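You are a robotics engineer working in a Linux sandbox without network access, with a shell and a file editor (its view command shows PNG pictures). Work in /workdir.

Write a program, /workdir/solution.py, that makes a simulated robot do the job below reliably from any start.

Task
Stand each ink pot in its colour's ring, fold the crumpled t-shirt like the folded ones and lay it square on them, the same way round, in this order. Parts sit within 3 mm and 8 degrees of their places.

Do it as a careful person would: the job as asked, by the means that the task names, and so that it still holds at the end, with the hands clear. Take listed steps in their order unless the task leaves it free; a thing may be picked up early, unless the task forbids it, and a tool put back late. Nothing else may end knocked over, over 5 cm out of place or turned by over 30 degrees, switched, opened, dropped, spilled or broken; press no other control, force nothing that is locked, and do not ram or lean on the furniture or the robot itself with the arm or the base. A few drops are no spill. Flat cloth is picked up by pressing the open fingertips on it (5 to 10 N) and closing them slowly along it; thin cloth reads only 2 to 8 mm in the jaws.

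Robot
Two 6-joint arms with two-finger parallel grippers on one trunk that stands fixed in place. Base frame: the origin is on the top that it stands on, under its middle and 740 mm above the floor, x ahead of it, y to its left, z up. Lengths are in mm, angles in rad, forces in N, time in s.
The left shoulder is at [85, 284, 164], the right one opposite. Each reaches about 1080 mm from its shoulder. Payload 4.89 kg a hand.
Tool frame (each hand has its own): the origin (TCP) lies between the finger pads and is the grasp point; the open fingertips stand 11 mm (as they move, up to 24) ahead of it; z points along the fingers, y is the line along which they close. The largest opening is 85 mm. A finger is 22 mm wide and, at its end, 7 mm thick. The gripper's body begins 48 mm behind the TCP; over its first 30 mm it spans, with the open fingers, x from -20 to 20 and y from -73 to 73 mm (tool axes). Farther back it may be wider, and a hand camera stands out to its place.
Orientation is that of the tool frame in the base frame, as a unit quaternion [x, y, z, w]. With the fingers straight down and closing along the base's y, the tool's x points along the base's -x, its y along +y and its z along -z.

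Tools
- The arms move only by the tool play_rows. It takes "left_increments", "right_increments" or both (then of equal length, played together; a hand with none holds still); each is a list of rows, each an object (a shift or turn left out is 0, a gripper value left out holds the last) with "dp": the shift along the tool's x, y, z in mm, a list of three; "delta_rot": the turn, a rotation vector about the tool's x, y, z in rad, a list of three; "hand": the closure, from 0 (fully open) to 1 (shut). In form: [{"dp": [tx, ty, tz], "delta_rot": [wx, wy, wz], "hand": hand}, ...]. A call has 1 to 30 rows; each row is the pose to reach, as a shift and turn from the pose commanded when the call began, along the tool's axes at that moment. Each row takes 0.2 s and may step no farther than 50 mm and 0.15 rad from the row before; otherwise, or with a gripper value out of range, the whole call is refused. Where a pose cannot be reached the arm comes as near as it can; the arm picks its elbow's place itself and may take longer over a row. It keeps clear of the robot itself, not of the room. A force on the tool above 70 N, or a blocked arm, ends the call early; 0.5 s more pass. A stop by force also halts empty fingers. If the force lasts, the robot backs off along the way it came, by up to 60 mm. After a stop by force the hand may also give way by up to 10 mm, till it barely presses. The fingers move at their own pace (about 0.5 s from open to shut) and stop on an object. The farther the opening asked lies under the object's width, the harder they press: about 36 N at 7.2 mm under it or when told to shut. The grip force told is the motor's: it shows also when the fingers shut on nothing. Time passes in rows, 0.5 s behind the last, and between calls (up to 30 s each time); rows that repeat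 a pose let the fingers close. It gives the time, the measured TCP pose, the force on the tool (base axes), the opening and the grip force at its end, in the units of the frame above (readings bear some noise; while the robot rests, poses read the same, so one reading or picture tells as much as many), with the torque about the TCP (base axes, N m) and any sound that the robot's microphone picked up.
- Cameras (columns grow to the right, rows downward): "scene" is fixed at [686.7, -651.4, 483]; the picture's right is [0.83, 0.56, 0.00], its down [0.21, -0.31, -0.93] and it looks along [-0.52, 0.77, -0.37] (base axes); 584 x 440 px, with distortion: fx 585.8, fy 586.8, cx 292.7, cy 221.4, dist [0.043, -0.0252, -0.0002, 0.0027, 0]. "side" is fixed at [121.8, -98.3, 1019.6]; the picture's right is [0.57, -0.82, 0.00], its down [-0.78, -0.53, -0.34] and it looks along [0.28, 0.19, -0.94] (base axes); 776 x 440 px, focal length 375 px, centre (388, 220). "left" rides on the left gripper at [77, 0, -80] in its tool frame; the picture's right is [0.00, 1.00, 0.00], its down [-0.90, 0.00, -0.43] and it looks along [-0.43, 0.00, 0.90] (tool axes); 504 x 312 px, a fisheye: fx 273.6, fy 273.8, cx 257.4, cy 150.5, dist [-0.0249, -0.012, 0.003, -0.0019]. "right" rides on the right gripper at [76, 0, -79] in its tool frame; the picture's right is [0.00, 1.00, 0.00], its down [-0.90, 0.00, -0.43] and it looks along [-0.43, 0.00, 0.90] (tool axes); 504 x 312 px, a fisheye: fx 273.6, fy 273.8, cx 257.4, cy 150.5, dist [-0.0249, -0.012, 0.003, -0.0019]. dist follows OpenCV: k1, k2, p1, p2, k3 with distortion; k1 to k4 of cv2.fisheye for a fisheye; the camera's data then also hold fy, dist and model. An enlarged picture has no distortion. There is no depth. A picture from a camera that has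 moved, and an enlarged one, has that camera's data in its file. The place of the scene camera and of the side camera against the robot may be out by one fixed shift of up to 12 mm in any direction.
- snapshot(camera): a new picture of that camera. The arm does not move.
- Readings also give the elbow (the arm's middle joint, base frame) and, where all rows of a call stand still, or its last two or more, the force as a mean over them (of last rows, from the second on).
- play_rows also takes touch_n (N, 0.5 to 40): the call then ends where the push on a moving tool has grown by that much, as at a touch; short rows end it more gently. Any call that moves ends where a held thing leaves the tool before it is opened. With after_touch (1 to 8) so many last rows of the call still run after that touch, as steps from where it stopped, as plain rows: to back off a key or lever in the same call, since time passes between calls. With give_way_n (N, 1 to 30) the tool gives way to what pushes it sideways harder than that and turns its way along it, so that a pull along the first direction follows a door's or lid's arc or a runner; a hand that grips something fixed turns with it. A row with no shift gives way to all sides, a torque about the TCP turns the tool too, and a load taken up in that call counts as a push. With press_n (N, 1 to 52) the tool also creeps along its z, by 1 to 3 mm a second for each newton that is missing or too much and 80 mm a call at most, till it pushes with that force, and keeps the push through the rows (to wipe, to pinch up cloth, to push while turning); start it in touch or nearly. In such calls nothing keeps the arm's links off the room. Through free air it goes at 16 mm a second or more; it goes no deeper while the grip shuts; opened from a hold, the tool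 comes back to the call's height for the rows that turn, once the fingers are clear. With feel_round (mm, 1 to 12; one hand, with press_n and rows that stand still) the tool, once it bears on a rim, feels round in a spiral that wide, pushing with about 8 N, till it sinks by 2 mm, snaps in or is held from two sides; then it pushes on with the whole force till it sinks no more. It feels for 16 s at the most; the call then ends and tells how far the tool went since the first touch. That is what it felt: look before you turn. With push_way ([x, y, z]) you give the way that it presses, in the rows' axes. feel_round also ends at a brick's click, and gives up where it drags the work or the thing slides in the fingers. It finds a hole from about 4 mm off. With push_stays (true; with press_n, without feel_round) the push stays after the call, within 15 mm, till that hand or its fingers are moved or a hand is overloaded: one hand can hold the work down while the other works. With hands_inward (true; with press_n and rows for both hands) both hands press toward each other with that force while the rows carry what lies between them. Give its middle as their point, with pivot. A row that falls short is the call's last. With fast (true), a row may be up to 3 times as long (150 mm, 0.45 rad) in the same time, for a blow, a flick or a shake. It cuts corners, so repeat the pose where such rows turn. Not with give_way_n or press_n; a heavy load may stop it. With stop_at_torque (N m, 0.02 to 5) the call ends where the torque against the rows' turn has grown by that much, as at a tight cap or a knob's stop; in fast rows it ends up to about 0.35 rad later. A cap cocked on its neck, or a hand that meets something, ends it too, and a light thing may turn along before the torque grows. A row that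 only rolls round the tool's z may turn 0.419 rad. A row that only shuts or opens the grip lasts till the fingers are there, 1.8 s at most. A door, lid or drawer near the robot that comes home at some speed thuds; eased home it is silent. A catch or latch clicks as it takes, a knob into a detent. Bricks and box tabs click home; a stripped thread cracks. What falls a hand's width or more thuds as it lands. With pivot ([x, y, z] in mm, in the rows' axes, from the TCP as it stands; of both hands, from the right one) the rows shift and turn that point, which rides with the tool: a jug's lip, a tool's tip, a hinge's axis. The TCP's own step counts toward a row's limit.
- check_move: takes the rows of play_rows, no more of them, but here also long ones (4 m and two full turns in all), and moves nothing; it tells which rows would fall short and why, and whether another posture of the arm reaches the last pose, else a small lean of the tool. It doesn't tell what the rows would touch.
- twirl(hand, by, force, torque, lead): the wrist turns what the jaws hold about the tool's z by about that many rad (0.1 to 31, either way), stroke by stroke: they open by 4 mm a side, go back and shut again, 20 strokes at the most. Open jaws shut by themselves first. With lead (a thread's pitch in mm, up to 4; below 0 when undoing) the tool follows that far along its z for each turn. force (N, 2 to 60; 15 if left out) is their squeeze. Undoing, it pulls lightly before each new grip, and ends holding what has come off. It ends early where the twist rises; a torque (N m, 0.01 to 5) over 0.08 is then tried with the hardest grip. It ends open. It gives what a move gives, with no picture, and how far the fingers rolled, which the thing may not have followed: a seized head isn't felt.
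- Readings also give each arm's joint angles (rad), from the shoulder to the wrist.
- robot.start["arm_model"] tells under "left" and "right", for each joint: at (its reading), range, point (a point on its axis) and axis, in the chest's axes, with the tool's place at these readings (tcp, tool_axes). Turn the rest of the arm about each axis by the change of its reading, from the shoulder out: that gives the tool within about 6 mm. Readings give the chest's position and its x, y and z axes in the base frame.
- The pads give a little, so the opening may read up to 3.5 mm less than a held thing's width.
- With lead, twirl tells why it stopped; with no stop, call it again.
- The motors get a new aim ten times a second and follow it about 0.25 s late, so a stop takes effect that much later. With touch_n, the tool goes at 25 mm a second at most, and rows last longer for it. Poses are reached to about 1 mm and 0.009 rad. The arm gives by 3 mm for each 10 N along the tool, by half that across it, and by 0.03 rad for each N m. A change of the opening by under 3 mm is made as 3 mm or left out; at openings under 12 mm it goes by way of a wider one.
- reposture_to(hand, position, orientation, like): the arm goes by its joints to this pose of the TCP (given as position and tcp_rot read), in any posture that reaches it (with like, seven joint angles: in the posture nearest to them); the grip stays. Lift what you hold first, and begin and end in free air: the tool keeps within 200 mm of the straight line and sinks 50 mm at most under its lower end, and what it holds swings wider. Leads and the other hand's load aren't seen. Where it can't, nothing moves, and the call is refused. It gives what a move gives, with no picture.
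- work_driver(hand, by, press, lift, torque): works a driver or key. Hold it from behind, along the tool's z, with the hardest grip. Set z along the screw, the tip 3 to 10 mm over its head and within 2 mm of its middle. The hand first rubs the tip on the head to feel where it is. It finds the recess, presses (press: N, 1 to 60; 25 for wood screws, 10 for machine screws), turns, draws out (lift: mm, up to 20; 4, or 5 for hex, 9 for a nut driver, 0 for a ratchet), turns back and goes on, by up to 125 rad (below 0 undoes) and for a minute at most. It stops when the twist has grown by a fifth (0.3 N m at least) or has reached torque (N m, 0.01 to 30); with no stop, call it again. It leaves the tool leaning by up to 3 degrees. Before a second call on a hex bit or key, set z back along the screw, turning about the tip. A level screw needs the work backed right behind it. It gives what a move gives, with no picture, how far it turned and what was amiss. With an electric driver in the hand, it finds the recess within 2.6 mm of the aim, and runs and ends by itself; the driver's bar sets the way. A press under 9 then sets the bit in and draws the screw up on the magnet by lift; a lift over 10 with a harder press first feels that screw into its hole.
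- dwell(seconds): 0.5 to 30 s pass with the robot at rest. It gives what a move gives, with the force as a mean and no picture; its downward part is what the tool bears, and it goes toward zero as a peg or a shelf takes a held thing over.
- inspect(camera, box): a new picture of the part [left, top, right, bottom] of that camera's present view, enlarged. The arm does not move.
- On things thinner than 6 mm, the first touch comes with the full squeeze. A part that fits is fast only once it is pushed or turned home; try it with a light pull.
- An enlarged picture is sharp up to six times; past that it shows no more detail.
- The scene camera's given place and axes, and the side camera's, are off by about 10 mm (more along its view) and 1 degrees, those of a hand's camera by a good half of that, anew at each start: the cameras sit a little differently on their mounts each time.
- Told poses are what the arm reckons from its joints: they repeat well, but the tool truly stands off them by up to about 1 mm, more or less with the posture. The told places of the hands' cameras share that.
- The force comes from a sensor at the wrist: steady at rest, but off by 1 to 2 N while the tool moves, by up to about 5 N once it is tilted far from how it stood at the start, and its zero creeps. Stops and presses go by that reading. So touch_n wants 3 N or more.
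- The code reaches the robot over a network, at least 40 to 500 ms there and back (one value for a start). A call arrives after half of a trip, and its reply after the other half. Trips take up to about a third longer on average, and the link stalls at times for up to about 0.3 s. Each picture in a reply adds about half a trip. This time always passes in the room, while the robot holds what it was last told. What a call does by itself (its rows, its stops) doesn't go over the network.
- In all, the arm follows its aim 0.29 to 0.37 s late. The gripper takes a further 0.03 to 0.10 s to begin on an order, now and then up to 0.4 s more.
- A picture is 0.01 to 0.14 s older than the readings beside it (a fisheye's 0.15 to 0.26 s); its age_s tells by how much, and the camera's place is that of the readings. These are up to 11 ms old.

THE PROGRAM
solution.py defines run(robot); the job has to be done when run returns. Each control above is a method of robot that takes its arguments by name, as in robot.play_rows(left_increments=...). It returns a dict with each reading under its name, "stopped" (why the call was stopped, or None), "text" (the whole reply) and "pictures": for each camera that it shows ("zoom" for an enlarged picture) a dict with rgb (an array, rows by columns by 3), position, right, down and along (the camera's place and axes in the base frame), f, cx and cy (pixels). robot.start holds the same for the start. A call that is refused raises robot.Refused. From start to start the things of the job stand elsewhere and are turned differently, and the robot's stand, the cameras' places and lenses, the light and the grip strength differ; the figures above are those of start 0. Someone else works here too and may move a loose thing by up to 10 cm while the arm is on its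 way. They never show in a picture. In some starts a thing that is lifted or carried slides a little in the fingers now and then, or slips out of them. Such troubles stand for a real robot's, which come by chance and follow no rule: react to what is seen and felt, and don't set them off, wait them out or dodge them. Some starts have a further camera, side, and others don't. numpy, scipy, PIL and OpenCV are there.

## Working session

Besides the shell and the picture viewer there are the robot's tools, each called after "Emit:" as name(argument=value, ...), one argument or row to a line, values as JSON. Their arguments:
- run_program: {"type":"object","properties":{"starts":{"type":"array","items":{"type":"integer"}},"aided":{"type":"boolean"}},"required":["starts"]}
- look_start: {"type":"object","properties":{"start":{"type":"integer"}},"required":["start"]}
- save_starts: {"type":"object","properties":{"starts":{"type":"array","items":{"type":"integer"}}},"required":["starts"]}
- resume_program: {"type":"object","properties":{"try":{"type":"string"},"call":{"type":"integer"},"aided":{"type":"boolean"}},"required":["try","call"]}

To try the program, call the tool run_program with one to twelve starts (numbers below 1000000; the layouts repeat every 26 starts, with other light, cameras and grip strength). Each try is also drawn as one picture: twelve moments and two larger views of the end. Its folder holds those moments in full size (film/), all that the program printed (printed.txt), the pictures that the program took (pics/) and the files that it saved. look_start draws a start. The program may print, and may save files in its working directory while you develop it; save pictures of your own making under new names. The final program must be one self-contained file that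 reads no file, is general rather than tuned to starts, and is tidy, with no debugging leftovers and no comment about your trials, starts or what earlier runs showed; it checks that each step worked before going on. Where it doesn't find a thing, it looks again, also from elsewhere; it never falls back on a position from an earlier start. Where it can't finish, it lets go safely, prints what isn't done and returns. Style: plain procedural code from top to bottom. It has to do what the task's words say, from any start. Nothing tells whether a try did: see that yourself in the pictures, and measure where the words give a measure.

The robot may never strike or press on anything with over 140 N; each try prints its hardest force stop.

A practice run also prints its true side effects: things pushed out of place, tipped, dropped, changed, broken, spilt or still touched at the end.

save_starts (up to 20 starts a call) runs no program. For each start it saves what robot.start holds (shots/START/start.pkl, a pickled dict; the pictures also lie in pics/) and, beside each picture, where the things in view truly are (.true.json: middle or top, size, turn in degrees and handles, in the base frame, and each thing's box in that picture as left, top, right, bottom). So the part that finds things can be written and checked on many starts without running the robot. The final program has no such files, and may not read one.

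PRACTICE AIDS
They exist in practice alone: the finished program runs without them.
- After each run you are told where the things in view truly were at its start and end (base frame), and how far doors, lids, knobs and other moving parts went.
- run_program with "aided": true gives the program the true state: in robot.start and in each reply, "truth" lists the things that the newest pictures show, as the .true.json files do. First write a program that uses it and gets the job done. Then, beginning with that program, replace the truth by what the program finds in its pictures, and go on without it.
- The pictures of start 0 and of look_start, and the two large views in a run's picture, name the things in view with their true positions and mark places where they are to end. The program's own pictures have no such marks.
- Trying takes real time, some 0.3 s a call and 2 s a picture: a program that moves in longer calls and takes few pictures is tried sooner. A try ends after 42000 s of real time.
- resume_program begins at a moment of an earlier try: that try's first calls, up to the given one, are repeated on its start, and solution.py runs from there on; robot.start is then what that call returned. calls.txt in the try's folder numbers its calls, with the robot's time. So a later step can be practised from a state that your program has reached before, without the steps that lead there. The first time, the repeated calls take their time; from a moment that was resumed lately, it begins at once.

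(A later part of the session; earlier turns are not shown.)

View /workdir/view/a.png

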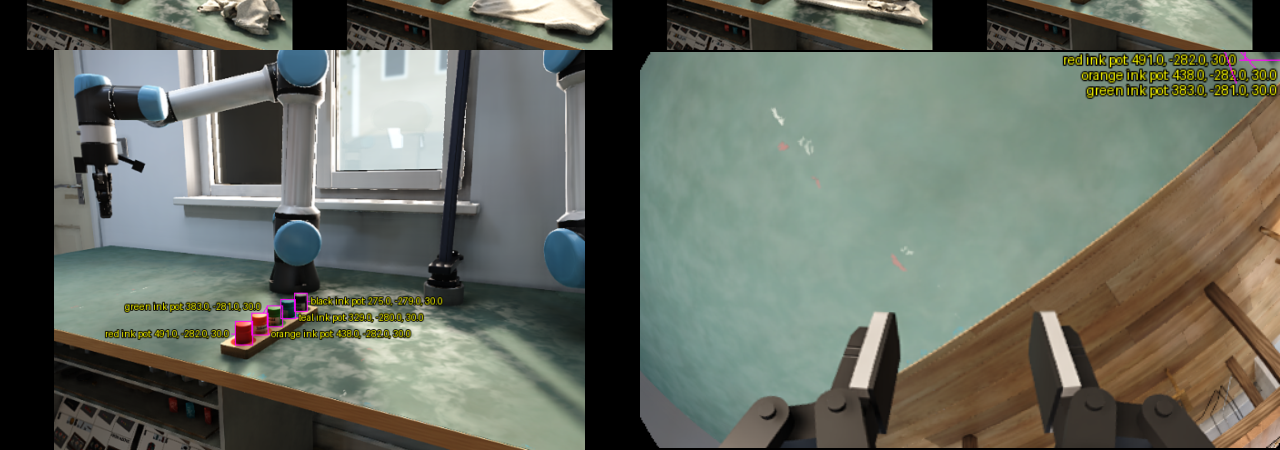

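```bash
cd /workdir && wc -l src/*.py dev/*.py && cat src/00_head.py src/10_motion.py src/20_arm.py
```

```text
     5 src/00_head.py
   131 src/10_motion.py
    86 src/20_arm.py
   190 src/25_plan.py
   181 src/30_see.py
   115 src/40_room.py
   300 src/50_pots.py
   154 src/60_cloth.py
   140 src/70_tracks.py
   139 src/80_shirt.py
    17 src/90_run.py
    56 dev/b1.py
    77 dev/base0.py
    16 dev/brute.py
    57 dev/cam0.py
    29 dev/caps.py
    76 dev/devlib.py
   167 dev/devlib_old.py
    18 dev/e1.py
    12 dev/e2.py
     9 dev/e3.py
    15 dev/env.py
    76 dev/fake.py
    44 dev/fake_old.py
    60 dev/fitballs.py
    21 dev/g1.py
    27 dev/hits.py
    22 dev/kin.py
    19 dev/kin0.py
    10 dev/m.py
    12 dev/mont.py
    17 dev/o.py
    32 dev/opt1.py
    29 dev/places.py
    56 dev/plan0.py
    27 dev/probe_gen.py
    15 dev/probe_run.py
    55 dev/strip.py
    12 dev/t1.py
    19 dev/t2.py
    12 dev/t_mask.py
    18 dev/tops.py
    18 dev/x1.py
    55 dev/x2.py
    16 dev/x3.py
    87 dev/x4.py
    33 dev/x5.py
  2782 total
import cv2
import numpy as np
from scipy import ndimage, optimize
from scipy.spatial.transform import Rotation


# ---------------------------------------------------------------- poses and motion

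HANDS = ('left', 'right')
UP = np.array([0., 0., 1.])
OPENING = 85.                        # mm between the pads when fully open
TIP = 24.                            # shut fingertips stand this far ahead of the TCP
STATE = {}                           # the robot, its last readings, and what has been found out about the room


class GiveUp(Exception):
    """The job cannot go on."""


def unit(v):
    v = np.asarray(v, float)
    return v / max(np.linalg.norm(v), 1e-9)


def distance(a, b):
    """Distance as seen from above."""
    return float(np.hypot(a[0] - b[0], a[1] - b[1]))


def heading(v):
    return np.degrees(np.arctan2(v[1], v[0]))


def direction(degrees):
    return np.stack([np.cos(np.radians(degrees)), np.sin(np.radians(degrees))], -1)


def wrap(degrees):
    return (degrees + 180) % 360 - 180


def at(xy, z):
    return np.array([xy[0], xy[1], z], float)


def frame(origin, angle):
    """A flat frame: u runs along the heading `angle`, v to its left."""
    return np.r_[np.asarray(origin, float)[:2], angle]


def place(F, u, v, z=0.):
    u, v, z = np.broadcast_arrays(u, v, z)
    c, s = direction(F[2])
    return np.stack([F[0] + c * u - s * v, F[1] + s * u + c * v, z], -1).astype(float)


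def local(F, points):
    c, s = direction(F[2])
    return (np.asarray(points, float)[..., :2] - F[:2]) @ np.array([[c, -s], [s, c]])


def spin(axis, degrees):
    return Rotation.from_rotvec(np.radians(degrees) * unit(axis)).as_matrix()


def down(yaw, pitch=0., roll=0.):
    """Fingers down, the camera on the side opposite to `yaw`; pitch swings the fingers toward `yaw`, roll to its left."""
    return spin(UP, yaw) @ spin([0, 1, 0], -pitch) @ spin([1, 0, 0], roll) @ np.diag([-1., 1., -1.])


def angle_between(R1, R2):
    return float(np.arccos(np.clip((np.trace(R1.T @ R2) - 1) / 2, -1, 1)))


def between(a, b, t):
    turn = Rotation.from_matrix(a[1].T @ b[1]).as_rotvec()
    return a[0] + t * (b[0] - a[0]), a[1] @ Rotation.from_rotvec(t * turn).as_matrix()


def raised(pose_, height):
    return pose_[0] + height * UP, pose_[1]


def pose(hand):
    reading = STATE['reading']
    return np.array(reading[hand + '_position'], float), Rotation.from_quat(reading[hand + '_tcp_rot']).as_matrix()


def width(hand):
    return STATE['reading'][hand + '_width']


def play(paths, openings=None, **options):
    """Play rows (hand -> poses), with the jaws going to `openings` (hand -> mm, or a list with one entry a row).
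    Returns why the hands did not get to the last row, or None."""
    count = len(next(iter(paths.values())))
    for first in range(0, count, 30):
        arguments = {}
        for hand, path in paths.items():
            p0, R0 = pose(hand)
            gaps = (openings or {}).get(hand)
            rows = []
            for (p, R), gap in list(zip(path, gaps if isinstance(gaps, list) else [gaps] * count))[first:first + 30]:
                rows.append({'dp': (R0.T @ (p - p0)).tolist(), 'delta_rot': Rotation.from_matrix(R0.T @ R).as_rotvec().tolist()})
                if gap is not None:
                    rows[-1]['hand'] = float(np.clip(1 - gap / OPENING, 0, 1))
            arguments[hand + '_increments'] = rows
        STATE['reading'] = STATE['robot'].play_rows(**arguments, **options)
        log_call(paths, first, options)  # DEV
        if STATE['reading']['stopped']:
            return STATE['reading']['stopped']
        ends = [(pose(hand), path[:first + 30][-1]) for hand, path in paths.items()]
        if 'press_n' not in options and any(np.linalg.norm(a[0] - b[0]) > 10 or angle_between(a[1], b[1]) > 0.08 for a, b in ends):
            return 'the arm fell short'
    return None


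def rows_through(routes, starts, step=48., turn=0.145):
    """Rows through waypoints (hand -> equally many poses), the hands in time with each other. step: mm a row, or one value a waypoint."""
    paths, now = {hand: [] for hand in routes}, dict(starts)
    for k, length in enumerate(np.broadcast_to(step, len(next(iter(routes.values()))))):
        count = int(np.ceil(max(max(np.linalg.norm(route[k][0] - now[hand][0]) / length, angle_between(now[hand][1], route[k][1]) / turn, 1)
                                for hand, route in routes.items())))
        for hand, route in routes.items():
            paths[hand] += [between(now[hand], route[k], (i + 1) / count) for i in range(count)]
            now[hand] = route[k]
    return paths


def move(routes, step=48., openings=None, **options):
    starts = {hand: pose(hand) for hand in routes}
    return play(rows_through(routes, starts, step, 0.43 if options.get('fast') else 0.145), openings, **options)


def jaws(hands, opening):
    return move({hand: [pose(hand)] for hand in hands}, openings={hand: opening for hand in hands})


# ---------------------------------------------------------------- the arms' shape, and room for it

FOOT = {'left': np.array([60., 420., 164.]), 'right': np.array([60., -420., 164.])}     # where an arm's first two axes meet
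UPPER_ARM, FOREARM, WRIST_SIDE, WRIST, TOOL = 425., 392., 133.5, 100., 242.
# Balls (x, y, z, radius) that cover each link in its own axes, with the margin that the robot keeps from itself.
LINKS = [np.array(balls, float) for balls in (
    [(0, 0, -105, 82), (0, 0, 5, 77)],
    [(80, 0, 0, 75), (143, 0, 0, 84), *[(138, y, 0, 56) for y in range(95, 356, 65)], (166, 425, 0, 75), (70, 425, 0, 66)],
    [*[(7, y, 0, 52) for y in range(10, 336, 65)], (2, 392, 0, 60), (64, 392, 0, 42), (126, 392, 0, 52)],
    [(-48, 0, 0, 44), (0, -28, 0, 50), (0, 34, 0, 47)],
    [(0, 0, -160, 42), (0, 0, -110, 34), (0, 48, -59, 24), (0, -48, -59, 24), (83, 0, -102, 23), (-50, 0, -94, 28), (0, 0, -8, 30), (0, 0, 11, 26)])]
SHOULDER_BALLS, WRIST_BALLS, FINGER_BALLS = 2, 20, 29                                   # where these begin among an arm's balls
TRUNK_BALLS = np.array([(6, 0, 25, 52), (-5, 0, 75, 38), (10, 0, 118, 24), (-70, 0, 118, 32),
                        *[(24 - 0.215 * z, 0, z, 19) for z in range(150, 900, 40)]], float)


def arm_balls(hand, p, R):
    """Balls (x, y, z, radius) that cover the arm with its tool at each of these poses, and the room left in its joints (mm)."""
    p, R = np.reshape(p, (-1, 3)), np.reshape(R, (-1, 3, 3))
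    base = FOOT[hand] + 0 * p
    side = -1. if hand == 'left' else 1.
    wrist = p - TOOL * R[:, :, 2]
    x, y, _ = (wrist - base).T
    radius = np.hypot(x, y)
    swing = np.arctan2(y, x) - side * np.arcsin(WRIST_SIDE / np.maximum(radius, WRIST_SIDE + 1))
    out = np.c_[np.cos(swing), np.sin(swing), 0 * swing]
    across = side * np.cross(UP, out)
    link = side * np.cross(R[:, :, 2], across)
    bend = np.linalg.norm(link, axis=1)
    link /= np.maximum(bend, 1e-6)[:, None]
    forearm_end = wrist - WRIST_SIDE * across - WRIST * link
    h, v = ((forearm_end - base) * out).sum(1), (forearm_end - base)[:, 2]
    span = np.hypot(h, v)
    lift = np.arctan2(v, h) + np.arccos(np.clip((UPPER_ARM ** 2 + span ** 2 - FOREARM ** 2) / (2 * UPPER_ARM * span), -1, 1))
    upper = UPPER_ARM * (np.cos(lift)[:, None] * out + np.sin(lift)[:, None] * UP)
    roll = np.arctan2((R[:, :, 1] * link).sum(1), -(R[:, :, 0] * link).sum(1))
    room = np.min([3 * (UPPER_ARM + FOREARM - 2 - span), span - 150, radius - WRIST_SIDE - 40,
                   300 * (2.95 - abs(roll)), 300 * (bend - 0.3)], axis=0)
    elbow = base + upper
    frames = [(base, np.eye(3)), (base, np.dstack([across, upper / UPPER_ARM])), (elbow, np.dstack([across, (forearm_end - elbow) / FOREARM])),
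              (wrist, np.dstack([link, R[:, :, 2]])), (p, R)]
    centres = [origin[:, None] + balls[:, :axes.shape[-1]] @ np.swapaxes(axes, -1, -2) for (origin, axes), balls in zip(frames, LINKS)]
    return np.dstack([np.hstack(centres), np.tile(np.vstack(LINKS)[:, 3], (len(p), 1))]), room


def gap_between(a, b):
    """Least gap between two sets of balls, over any leading axes."""
    a, b = a.astype(np.float32), b.astype(np.float32)
    square = (a[..., :3] ** 2).sum(-1)[..., :, None] + (b[..., :3] ** 2).sum(-1)[..., None, :] - 2 * a[..., :3] @ np.swapaxes(b[..., :3], -1, -2)
    return (np.sqrt(np.maximum(square, 0)) - a[..., :, None, 3] - b[..., None, :, 3]).min((-1, -2))


def outside(points, F, half):
    """How far points lie outside the rectangle with these half sides, as seen from above."""
    return np.linalg.norm(np.maximum(abs(local(F, points)) - half, 0), axis=-1)


def arm_room(hand, p, R):
    """The arm's balls at each pose, and its least room there: in its joints, to the table, walls, trunk, itself and what stands about."""
    balls, room = arm_balls(hand, p, R)
    moving, links = balls[:, SHOULDER_BALLS:], balls[:, SHOULDER_BALLS:FINGER_BALLS]
    rooms = [room, (links[..., 2] - links[..., 3]).min(1) + 12, gap_between(balls[:, WRIST_BALLS:], balls[:, :9]), gap_between(moving, TRUNK_BALLS)]
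    rooms += [(limit - moving[..., :2] @ normal - moving[..., 3]).min(1) + 12 for normal, limit in STATE['walls']]
    rooms += [(np.hypot(outside(links, F, half), np.maximum(links[..., 2] - top, 0)) - links[..., 3]).min(1) + 12 for F, half, top in STATE['blocks']]
    return balls, np.min(rooms, axis=0)


def clearance(hand, *poses):
    return float(arm_room(hand, [p for p, _ in poses], [R for _, R in poses])[1].min())


def room_along(paths):
    """Least room while the hands play these rows together; a hand without rows stands still."""
    arms = {hand: arm_room(hand, *zip(*paths.get(hand, [pose(hand)]))) for hand in HANDS}
    return float(min(gap_between(arms['left'][0], arms['right'][0]).min(), *(arms[hand][1].min() for hand in paths)))


def other_hand(hand):
    return 'right' if hand == 'left' else 'left'


def outward(hand, p):
    """Heading from the arm's foot to p."""
    return heading(np.asarray(p)[:2] - FOOT[hand][:2])
```

```bash
cd /workdir && cat src/25_plan.py src/30_see.py src/40_room.py
```

```text
# ---------------------------------------------------------------- paths that leave room

ROOM = 32.                           # mm of clearance that counts as ample
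TIGHT = 2.                           # and the least that will do


def tilt_to(z):
    """The shortest turn from fingers-down to fingers along z."""
    return spin(np.cross(-UP, z), np.degrees(np.arccos(np.clip(-z[2], -1, 1))))


def swing_of(hand, wrist):
    """Heading of the arm's plane, and the wrist's bearing and distance from the arm's foot."""
    bearing, radius = outward(hand, wrist), max(distance(wrist, FOOT[hand]), WRIST_SIDE + 1)
    return bearing + (1 if hand == 'left' else -1) * np.degrees(np.arcsin(WRIST_SIDE / radius)), bearing, radius


def arc(hand, a, b):
    """Closely spaced poses from a to b that go round the arm's foot and never wind the wrist through its stop."""
    ends = []
    for p, R in (a, b):
        swing, bearing, radius = swing_of(hand, p - TOOL * R[:, 2])
        ends.append(np.r_[bearing, radius, p[2], wrap(heading(-(tilt_to(R[:, 2]).T @ R)[:, 0]) - swing), R[:, 2]])
    poses = []
    for t in np.linspace(0, 1, 17)[1:-1]:
        bearing, radius, z, twist, *along = ends[0] + t * (ends[1] - ends[0])
        wrist, along = at(FOOT[hand][:2] + radius * direction(bearing), 0), unit(along)
        poses.append((at(wrist + TOOL * along, z), tilt_to(along) @ down(swing_of(hand, wrist)[0] + twist)))
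    return poses + [b]


def spaced(poses, count=None):
    """Rows along a chain of poses, as few as the row limits allow or `count` of them."""
    cost = [max(np.linalg.norm(b[0] - a[0]) / 47, angle_between(a[1], b[1]) / 0.14, 1e-6) for a, b in zip(poses, poses[1:])]
    marks = np.r_[0, np.cumsum(cost)]
    rows = []
    for mark in np.linspace(0, marks[-1], (count or int(np.ceil(marks[-1]))) + 1)[1:]:
        k = min(np.searchsorted(marks, mark, 'right'), len(cost)) - 1
        rows.append(between(poses[k], poses[k + 1], (mark - marks[k]) / cost[k]))
    return rows


def chain_to(hand, start, goal, floor):
    """Poses from start to goal: straight up to `floor`, across, and straight down."""
    up, over = [(at(p, max(p[2], floor)), R) for p, R in (start, goal)]
    return [start, up] + arc(hand, up, over) + [goal]


def rest_pose(hand):
    """Out of the way, on the arm's own side."""
    rests = [(at(FOOT[hand][:2] + 480 * direction(bearing), 260), down(bearing)) for bearing in np.arange(40, -40, -10) * (1 if hand == 'left' else -1)]
    return rests[np.argmax(np.minimum(arm_room(hand, *zip(*rests))[1], 2 * ROOM))]


def room_alone(hand, p, R):
    """The arm's least room at each pose while the other arm rests."""
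    balls, room = arm_room(hand, p, R)
    return np.minimum(room, gap_between(balls, arm_balls(other_hand(hand), *rest_pose(other_hand(hand)))[0]))


def orders_of_travel(goals, floor):
    """Ways to reach the goals, the plainest first. Each is a list of stages: the goals of that stage, and the height to keep."""
    for height in (floor, floor + 120):
        yield [(goals, height)]
        for first in HANDS if len(goals) == 2 else ():
            yield [({hand: goals[hand]}, height) for hand in (first, other_hand(first))]
    for height in (floor, floor + 150):
        for first in HANDS:
            second = other_hand(first)
            yield [({hand: goal}, height) for hand, goal in ((first, rest_pose(first)), (second, goals.get(second)), (first, goals.get(first))) if goal]
        yield [({hand: rest_pose(hand) for hand in HANDS}, height), (goals, height)]


def plan_travel(goals, floor, wanted):
    best = -1e9, None
    for stages in orders_of_travel(goals, floor):
        where, paths = {hand: pose(hand) for hand in HANDS}, {hand: [] for hand in HANDS}
        for targets, height in stages:
            chains = {hand: chain_to(hand, where[hand], goal, height) for hand, goal in targets.items()}
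            count = max(len(spaced(chain)) for chain in chains.values())
            for hand in HANDS:
                paths[hand] += spaced(chains[hand], count) if hand in chains else [where[hand]] * count
            where.update(targets)
        paths = {hand: paths[hand] for hand in HANDS if any(hand in targets for targets, _ in stages)}
        room = room_along(paths)
        if room > best[0] + 3:
            best = room, paths
        if room >= min(wanted, room_along({hand: path[:1] + path[-1:] for hand, path in paths.items()}) - 3):
            break
    log('   travel room', best[0]); best[0] < 5 and why_room(best[1])  # DEV
    if best[0] < min(TIGHT, room_along({hand: [pose(hand)] for hand in goals}) - 5):
        raise GiveUp('the arms have no room to get where they have to')
    return best[1]


def travel(goals, floor=120., openings=None):
    """Bring the hands to their goals (hand -> pose) through free air. Returns None, or why the call was stopped."""
    for attempt in range(3):
        paths = plan_travel(goals, floor + 40 * attempt, ROOM * (1 + attempt))
        count = len(next(iter(paths.values())))
        late = {hand: [None] * min(2, count - 1) + [gap] * count for hand, gap in (openings or {}).items()}
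        why = play(paths, late)
        if why is None or STATE['reading']['stopped']:
            return why
        if attempt == 1:
            play(plan_travel({hand: rest_pose(hand) for hand in HANDS}, floor, ROOM))
    raise GiveUp('the arms cannot get where they have to')


def travel_alone(hand, goal, floor=120., opening=None):
    """One hand goes to its goal while the other makes way."""
    return travel({hand: goal, other_hand(hand): rest_pose(other_hand(hand))}, floor, None if opening is None else {hand: opening})


def tip_pose(tip, R):
    """The pose at which the lowest edge of the shut fingertips is as high as `tip`, and their middle is over it."""
    return np.asarray(tip, float) - TIP * R[..., 2] + UP * 11 * abs(R[..., 2, :1]), R


TILTS = np.array([(pitch, roll) for roll in (0, 15, -15, 30, -30, 45, -45) for pitch in (0, 10, -10, 20, -20, 32, -32, 45, -45, 58, -58)])
TILTED = np.array([down(0, *tilt) for tilt in TILTS])


def crowding(room):
    return np.maximum(ROOM - room, 0) ** 2 / 4


def leanings(hand, track, turn, keep):
    """For each waypoint the likeliest tilts of this hand: their costs, numbers, positions, rotations and arm balls."""
    frames = []
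    for n, (x, y, z, closing) in enumerate(track):
        # On the table both fingertips must touch, and near it an opening finger must not dig in.
        count = 11 if n == 0 else 55 if n == len(track) - 1 or z < 20 else len(TILTS)
        p, R = tip_pose([x, y, z], spin(UP, closing + turn) @ TILTED[:count])
        balls, room = arm_room(hand, p, R)
        if n in (0, len(track) - 1):
            room = np.minimum(room, arm_room(hand, p + 80 * UP, R)[1] + 10)       # the hand comes and goes from above
        cost = np.hypot(*TILTS[:count].T) ** 2 / (50 if n == 0 else 150 if n == len(track) - 1 else 600) + crowding(room)
        best = np.argsort(cost)[:keep]
        if room.max() < TIGHT - 5:
            return None
        frames.append((cost[best], best, p[best], R[best], balls[best, SHOULDER_BALLS:]))
    return frames


def lean_together(first, second):
    """The smoothest run of tilts for both hands that keeps the arms apart: its cost, and each hand's poses."""
    totals = []
    for n, (a, b) in enumerate(zip(first, second)):
        total = a[0][:, None] + b[0][None] + crowding(gap_between(a[4][:, None], b[4][None]))
        if n:
            total = total + ((totals[-1][:, None] + change(first, n)[:, :, None]).min(0)[:, :, None] + change(second, n)).min(1)
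        totals.append(total)
    picks = [np.unravel_index(totals[-1].argmin(), totals[-1].shape)]
    for n in range(len(totals) - 1, 0, -1):
        before = totals[n - 1] + change(first, n)[:, picks[0][0], None] + change(second, n)[None, :, picks[0][1]]
        picks.insert(0, np.unravel_index(before.argmin(), before.shape))
    return totals[-1].min(), [[(f[2][pick[k]], f[3][pick[k]]) for f, pick in zip(frames, picks)] for k, frames in enumerate((first, second))]


def change(frames, n):
    """Cost of going from each tilt at the waypoint before n to each tilt at n."""
    length = np.linalg.norm(frames[n][2].mean(0) - frames[n - 1][2].mean(0))
    return ((TILTS[frames[n - 1][1]][:, None] - TILTS[frames[n][1]][None]) ** 2).sum(2) / (30 + length)


def crossed(spots):
    """Whether the arms would have to reach across each other, which they cannot do from apart."""
    return all(side * wrap(outward(hand, spots[hand]) - outward(hand, spots[other_hand(hand)])) < 0 for hand, side in zip(HANDS, (1, -1)))


def plan_grips(tracks, keep=24, limit=1e9):
    """Which hand follows which of two tracks, and how it leans on the way. A track's waypoints are x, y, z of the fingertips and the
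    heading along which the fingers close; the first is where they pinch. Returns a cost and hand -> poses, or None."""
    best = limit, None
    for hands in (HANDS, HANDS[::-1]):
        if any(crossed({hand: track[n] for hand, track in zip(hands, tracks)}) for n in (0, -1)):
            continue
        options = []
        for hand, track in zip(hands, tracks):
            options.append([frames for frames in (leanings(hand, track, turn, keep) for turn in (90, -90)) if frames] if all(options) else [])
        for first in options[0]:
            for second in options[1]:
                if sum(f[0][0] for f in first + second) < best[0]:
                    cost, poses = lean_together(first, second)
                    if cost < best[0]:
                        best = cost, dict(zip(hands, poses))
    return best


# ---------------------------------------------------------------- pictures

def project(picture, points):
    """Pixels (column, row) at which these points show."""
    d = np.asarray(points, float) - picture['position']
    x, y, z = d @ picture['right'], d @ picture['down'], d @ picture['along']
    if picture.get('model') == 'fisheye':
        k, r = picture['dist'], np.hypot(x, y) + 1e-9
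        t = np.minimum(np.arctan2(r, z), 1.35)
        scale = t * (1 + k[0] * t ** 2 + k[1] * t ** 4 + k[2] * t ** 6 + k[3] * t ** 8) / r
    else:
        scale = 1 / np.maximum(z, 1.)
    return np.stack([picture['cx'] + picture['f'] * x * scale, picture['cy'] + picture.get('fy', picture['f']) * y * scale], -1)


def rays(picture, pixels):
    pixels = np.asarray(pixels, float)
    x = (pixels[..., 0] - picture['cx']) / picture['f']
    y = (pixels[..., 1] - picture['cy']) / picture.get('fy', picture['f'])
    z = np.ones_like(x)
    if picture.get('model') == 'fisheye':
        k, r = picture['dist'], np.hypot(x, y) + 1e-9
        t = r
        for _ in range(8):
            t = r / (1 + k[0] * t ** 2 + k[1] * t ** 4 + k[2] * t ** 6 + k[3] * t ** 8)
        x, y, z = x * np.sin(t) / r, y * np.sin(t) / r, np.cos(t)
    d = x[..., None] * picture['right'] + y[..., None] * picture['down'] + z[..., None] * picture['along']
    return d / np.linalg.norm(d, axis=-1, keepdims=True)


def on_plane(picture, pixels, z):
    d = rays(picture, pixels)
    return picture['position'] + d * (z - picture['position'][2]) / np.minimum(d[..., 2:], -1e-3)


def mounted(picture, mount):
    """The picture with its camera where it truly sits: `mount` is its shift (mm) and turn (degrees) in the tool's axes."""
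    R, told = picture['tool'][1], picture['told']
    turn = R @ Rotation.from_rotvec(np.radians(mount[3:])).as_matrix() @ R.T
    return dict(picture, position=told[0] + R @ mount[:3], right=turn @ told[1], down=turn @ told[2], along=turn @ told[3])


def take(hand, box=None):
    """A picture of that hand's camera (enlarged, with a box), with a mask of what the robot leaves clear in it."""
    robot = STATE['robot']
    reply = robot.snapshot(camera=hand) if box is None else robot.inspect(camera=hand, box=box)
    STATE['reading'] = {**STATE['reading'], **reply}
    picture = reply['pictures'][hand if box is None else 'zoom']
    told = [np.array(picture[key], float) for key in ('position', 'right', 'down', 'along')]
    picture = mounted(dict(picture, told=told, tool=pose(hand), hand=hand), STATE['mount'][hand])
    picture['clear'] = finger_mask(picture, width(hand)) & arm_mask(picture)
    note_picture(picture, reply)  # DEV
    return picture


def arm_mask(picture):
    height, breadth = picture['rgb'].shape[:2]
    d = rays(picture, np.dstack(np.meshgrid(np.arange(1, breadth, 3), np.arange(1, height, 3))))
    balls = np.vstack([TRUNK_BALLS + [0, 0, 0, 15]] + [arm_balls(hand, *pose(hand))[0][0, :16 if hand == picture['hand'] else None] for hand in HANDS])
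    toward = balls[:, :3] - picture['position']
    hidden = (d @ toward.T > np.sqrt(np.maximum((toward ** 2).sum(1) - (balls[:, 3] + 10) ** 2, 0))).any(2)
    return cv2.resize((~hidden).astype(np.uint8), (breadth, height), interpolation=cv2.INTER_NEAREST)


def finger_mask(picture, opening):
    p, R = picture['tool']
    half, tip = opening / 2, TIP - 13 * (opening / OPENING) ** 2
    clear = np.ones(picture['rgb'].shape[:2], np.uint8)
    for side in (1, -1):
        corners = [(x, side * y, z) for x in (-14, 14) for y, z in ((half - 3, tip + 3), (half + 13, tip + 3), (half + 26, -28), (half - 3, -28))]
        links = [(x, side * y, z) for x in (-22, 22) for y, z in ((half + 30, tip - 38), (half - 5, tip - 42), (0, -55), (0, -85), (80, -85))]
        for part in (corners, links):
            pixels = np.clip(project(picture, p + np.array(part) @ R.T), -5000, 5000)
            cv2.fillConvexPoly(clear, cv2.convexHull(pixels.astype(np.int32)), 0)
    return clear


def viewpoint(hand, target, yaw, height, lead=0.):
    """A pose whose camera sees `target` from this far, from as straight above as the arm allows, and what it costs.
    The picture's lower edge is toward `yaw`; the target shows `lead` degrees above its middle."""
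    slants = np.array([0, 10, -10, 20, -20, 30, 40, 50, 60])
    sights = np.array([at(np.sin(slant) * direction(outward(hand, target)), -np.cos(slant)) for slant in np.radians(slants)])
    R = np.array([tilt_to(sight) for sight in sights]) @ down(yaw, lead - 25.5)
    p = at(target, 0) - height * sights - R @ [77., 0., -80.]
    cost = abs(slants) + crowding(room_alone(hand, p, R) - 10)
    return cost.min(), (p[cost.argmin()], R[cost.argmin()])


def plan_view(picture, F, us, vs, z):
    """The picture laid onto the level z (rows along u, columns along v), and where it holds anything."""
    pixels = project(picture, place(F, us[:, None], vs[None], z)).astype(np.float32)
    rgb = cv2.remap(picture['rgb'], pixels[..., 0], pixels[..., 1], cv2.INTER_LINEAR).astype(np.float32)
    return rgb, cv2.remap(picture['clear'], pixels[..., 0], pixels[..., 1], cv2.INTER_NEAREST) > 0


def tints(rgb, blur=1.):
    """Log ratios of red and of blue to green, and the log brightness."""
    logs = np.log(cv2.GaussianBlur(np.asarray(rgb, np.float32), (0, 0), blur) + 6)
    return np.dstack([logs[..., 0] - logs[..., 1], logs[..., 2] - logs[..., 1]]), logs.mean(2)


def commonest(tint):
    counts, a, b = np.histogram2d(tint[:, 0], tint[:, 1], 100, [[-1, 1], [-1, 1]])
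    i, j = np.unravel_index(ndimage.gaussian_filter(counts, 1.5).argmax(), counts.shape)
    return np.array([a[i], b[j]]) + 0.01


def disc(radius):
    return cv2.getStructuringElement(cv2.MORPH_ELLIPSE, (2 * int(radius) + 1,) * 2)


def opened(mask, radius):
    return cv2.morphologyEx(mask.astype(np.uint8), cv2.MORPH_OPEN, disc(radius)) > 0


def closed(mask, radius):
    return cv2.morphologyEx(mask.astype(np.uint8), cv2.MORPH_CLOSE, disc(radius)) > 0


def bare_mask(tint, seen):
    """Where the green top shows."""
    green = -tint.mean(2)
    likely = seen & (tint[..., 0] < 0.05) & (green > 0.06)
    usual = np.median(green[likely]) if likely.any() else 1.
    return seen & (tint[..., 0] < 0.08) & (green > usual / 2) & (green < usual + 0.16)


def cloth_mask(rgb, seen, step):
    """Pale cloth on the green top; doubtful pixels go to the side that no sharp edge parts them from. step: mm a pixel."""
    tint, light = tints(rgb, max(1.5 / step, 0.6))
    green = seen & (tint[..., 0] < -0.12) & (light > 3)
    if not green.any():
        return green
    table, floor = commonest(tint[green]), np.median(light[green])
    pale = seen & (np.linalg.norm(tint - table, axis=2) > 0.14) & (np.abs(tint - [0.04, -0.07]).max(2) < 0.16) & (light > floor - 0.1)
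    if not pale.any():
        return pale
    cloth = np.median(tint[pale], 0)
    along = (tint - table) @ (cloth - table) / np.sum((cloth - table) ** 2)
    apart = np.linalg.norm(tint - cloth, axis=2)
    marks = np.zeros(seen.shape, np.int32)
    marks[opened((along < 0.4) & (np.linalg.norm(tint - table, axis=2) < apart), 4 / step) | opened(apart > 0.25, 11 / step)
          | opened(light < floor - 0.7, 5 / step) | ~seen] = 1
    marks[opened(seen & (along > 0.85) & (apart < 0.12) & (light > floor - 0.25), 4 / step)] = 2
    flooded = cv2.watershed((255 * np.sqrt(cv2.GaussianBlur(rgb, (0, 0), max(1 / step, 0.5)) / 255)).astype(np.uint8), marks)
    mask = (flooded == 2) | ((flooded < 0) & (along > 0.6) & seen)
    return opened(ndimage.binary_fill_holes(closed(mask, 3 / step)), 4 / step)


def fit_round(picture, guess, circles, reach):
    """Where an upright round thing stands, from the colour steps along its outline. circles: (radius, z) of its top rim and,
    for a cylinder, of its foot. Looks within `reach` of the guess. Returns the place and the share of the outline that agrees."""
    top, step = circles[0][1], 0.5
    offsets = np.arange(-60 - reach, 60 + reach, step)
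    rgb, seen = plan_view(picture, frame(guess, 0), offsets, offsets, top)
    image = np.sqrt(cv2.GaussianBlur(rgb, (0, 0), 1.2))
    normals = direction(np.arange(0, 360, 6))
    eye = picture['position']

    def outline(middle):
        rims = np.array([eye[:2] + (middle + radius * normals - eye[:2]) * (eye[2] - top) / (eye[2] - z) for radius, z in circles])
        return rims[(rims * normals).sum(2).argmax(0), np.arange(len(normals))]

    def steps(points, apart):
        cells = [((points + side * apart * normals - guess[:2] - offsets[0]) / step).astype(np.float32) for side in (1, -1)]
        a, b = [cv2.remap(image, c[..., 1], c[..., 0], cv2.INTER_LINEAR) for c in cells]
        return np.linalg.norm(a - b, axis=-1) * np.minimum(*[cv2.remap(seen.astype(np.uint8), c[..., 1], c[..., 0], cv2.INTER_NEAREST) for c in cells])

    shifts = place(BASE, *np.meshgrid(*[np.arange(-reach, reach + 0.1, 1.)] * 2))[..., :2].reshape(-1, 2)
    middle = guess[:2] + shifts[np.minimum(steps(outline(guess[:2]) + shifts[:, None], 2.3), 4.).mean(1).argmax()]
    out = np.arange(-3, 3.01, 0.25)
    for _ in range(3):
        profile = steps(outline(middle) + out[:, None, None] * normals, 1.)
        peak = np.maximum(profile - 0.7 * profile.max(0), 0) + 1e-9
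        edge, weight = out @ peak / peak.sum(0), np.clip(profile.max(0) - 0.4, 0, 1)
        fit = optimize.least_squares(lambda q: np.r_[weight * (normals @ q[:2] + q[2] - edge), 0.3 * q], np.zeros(3), loss='cauchy', f_scale=0.4).x
        middle = middle + fit[:2]
    log('   round', middle, 'grow', fit[2] * 10, 'share', 100 * np.mean((abs(edge - fit[2]) < 1) & (weight > 0.3)))  # DEV
    return middle, np.mean((abs(edge - fit[2]) < 1) & (weight > 0.3))


# ---------------------------------------------------------------- the table and what is on it

BASE = frame((0, 0), 0)
CELL = 4.
MAP_X, MAP_Y = np.arange(-400, 1400, CELL), np.arange(-1000, 1200, CELL)
MAP = place(BASE, MAP_X[:, None], MAP_Y[None])[..., :2]
RACK_HALF = np.array([140., 32.])
SILL = 70.                           # kept clear of a wall behind the arms, for what may stick out of it


def overview(pictures):
    """A map from several pictures: where the bare top shows, what was seen at all, and how much redder than blue it is."""
    bare, warmth, nearest = np.zeros(MAP.shape[:2], bool), np.zeros(MAP.shape[:2]), np.full(MAP.shape[:2], 1000.)
    for picture in pictures:
        rgb, seen = plan_view(picture, BASE, MAP_X, MAP_Y, 5.)
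        tint, _ = tints(rgb, 0.8)
        away = np.linalg.norm(MAP - picture['position'][:2], axis=2)
        better = ndimage.binary_erosion(seen, iterations=3) & (away < nearest)
        bare[better], warmth[better], nearest[better] = bare_mask(tint, seen)[better], (tint[..., 0] - tint[..., 1])[better], away[better]
    return bare, nearest < 1000, warmth


def find_edges(bare, seen, warmth):
    """The top's straight edges as (outward normal, distance from the origin), and those of them at which a wall rises."""
    labels, count = ndimage.label(opened(bare, 3))
    top = np.isin(labels, 1 + np.nonzero(np.bincount(labels.ravel())[1:] * CELL ** 2 > 250 ** 2)[0])
    if not top.any():
        return [], []
    outer = MAP[top & ~ndimage.binary_erosion(top)]
    rim = MAP[top & ndimage.binary_dilation(seen & ~top) & ndimage.binary_erosion(seen, iterations=5)]
    normals = direction(np.arange(0, 360, 0.5))
    limits = np.percentile(outer @ normals.T, 99, axis=0)
    support = (abs(rim @ normals.T - limits) < 10).sum(0).reshape(4, -1)
    best = support.sum(0).argmax()
    edges, walls = [], []
    for k in np.nonzero(support[:, best] * CELL > 200)[0] * support.shape[1] + best:
        along = rim @ normals[k]
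        edges.append((normals[k], np.median(along[abs(along - limits[k]) < 14])))
        beyond = seen & (abs(MAP @ normals[k] - edges[-1][1] - 90) < 60)
        if not beyond.any() or np.median(warmth[beyond]) < 0.35:
            walls.append((normals[k], edges[-1][1] - SILL * (normals[k][0] < -0.3)))
    return edges, walls


def on_table(points):
    """How far these points are inside the top's edges."""
    points = np.asarray(points)[..., :2]
    return np.min([limit - points @ normal for normal, limit in STATE['edges']] + [np.full(points.shape[:-1], 1000.)], axis=0)


def find_rack(things, bare):
    """The frame of the long block that has bare top along both of its sides."""
    offsets = place(BASE, *np.meshgrid(*[np.arange(-44, 45) * CELL] * 2, indexing='ij'))
    best = 0.45, None
    for angle in range(0, 180, 4):
        q = local(frame((0, 0), angle), offsets)
        parts = [(things, (abs(q) < RACK_HALF - 6).all(2))] + [(bare, (abs(q - [0, side * 52]) < [RACK_HALF[0], 8]).all(2)) for side in (1, -1)]
        shares = np.array([cv2.filter2D(mask.astype(np.float32), -1, (part / part.sum()).astype(np.float32)) for mask, part in parts])
        score = shares[0] * np.minimum(shares[1:].min(0) + 0.2, 1)
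        if score.max() > best[0]:
            best = score.max(), frame(MAP.reshape(-1, 2)[score.argmax()], angle)
    log('rack', best)  # DEV
    return best[1]


def find_garments(things, seen):
    """The large patches on the top, the squarest first: middle, and whether all of it was in view."""
    labels, count = ndimage.label(opened(things, 6))
    patches = []
    for k in range(1, count + 1):
        points = MAP[labels == k]
        if len(points) * CELL ** 2 > 110 ** 2:
            border = ndimage.binary_dilation(labels == k, iterations=3) & (labels != k)
            fill = len(points) * CELL ** 2 / np.prod(np.add(cv2.minAreaRect(points.astype(np.float32))[1], CELL))
            patches.append((-fill, *points.mean(0), seen[border].mean() > 0.9, len(points) * CELL ** 2 / 100))
    log('patches', patches)  # DEV
    return [(np.array([x, y]), whole) for _, x, y, whole, _ in sorted(patches)]


def read_overview(pictures):
    """Note the edges and walls; returns the rack's frame and the garments."""
    bare, seen, warmth = overview(pictures)
    STATE['edges'], walls = find_edges(bare, seen, warmth)
    STATE['walls'] = STATE['walls'][:1] + walls
    things = seen & ~bare & (on_table(MAP) > 12)
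    rack = find_rack(ndimage.binary_fill_holes(closed(things, 3)), bare)
    if rack is not None:
        things &= outside(MAP, rack, RACK_HALF) > 15
    return rack, find_garments(things, seen)


def survey():
    """Look the top over, from further places while something is missing. Returns the pictures, the rack, the heap and the pile."""
    tag('survey')  # DEV
    views = {hand: viewpoint(hand, target, 0, 590)[1] for hand, target in (('left', (370, 400)), ('right', (340, -180)))}
    travel(views)
    pictures = [take(hand) for hand in HANDS]
    further = [(800, 550), (650, 50), (250, 650), (350, -550)]
    for attempt in range(6):
        rack, garments = read_overview(pictures)
        log('edges', [(heading(n), d) for n, d in STATE['edges']], 'walls', [(heading(n), d) for n, d in STATE['walls']])  # DEV
        if rack is not None and len(garments) == 2 and all(whole for _, whole in garments):
            return pictures, rack, garments[1][0], garments[0][0]
        cut = [middle for middle, whole in garments if not whole and attempt < 2]
        target = cut[0] if cut else further.pop(0) if further else None
        if target is None:
            break
        hand = min(HANDS, key=lambda hand: distance(target, FOOT[hand]))
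        cost, view = viewpoint(hand, target, outward(hand, target), 560, 8)
        if cost < 100:
            travel_alone(hand, view)
            pictures.append(take(hand))
    raise GiveUp('the rack, the t-shirt or the pile was not found')
```

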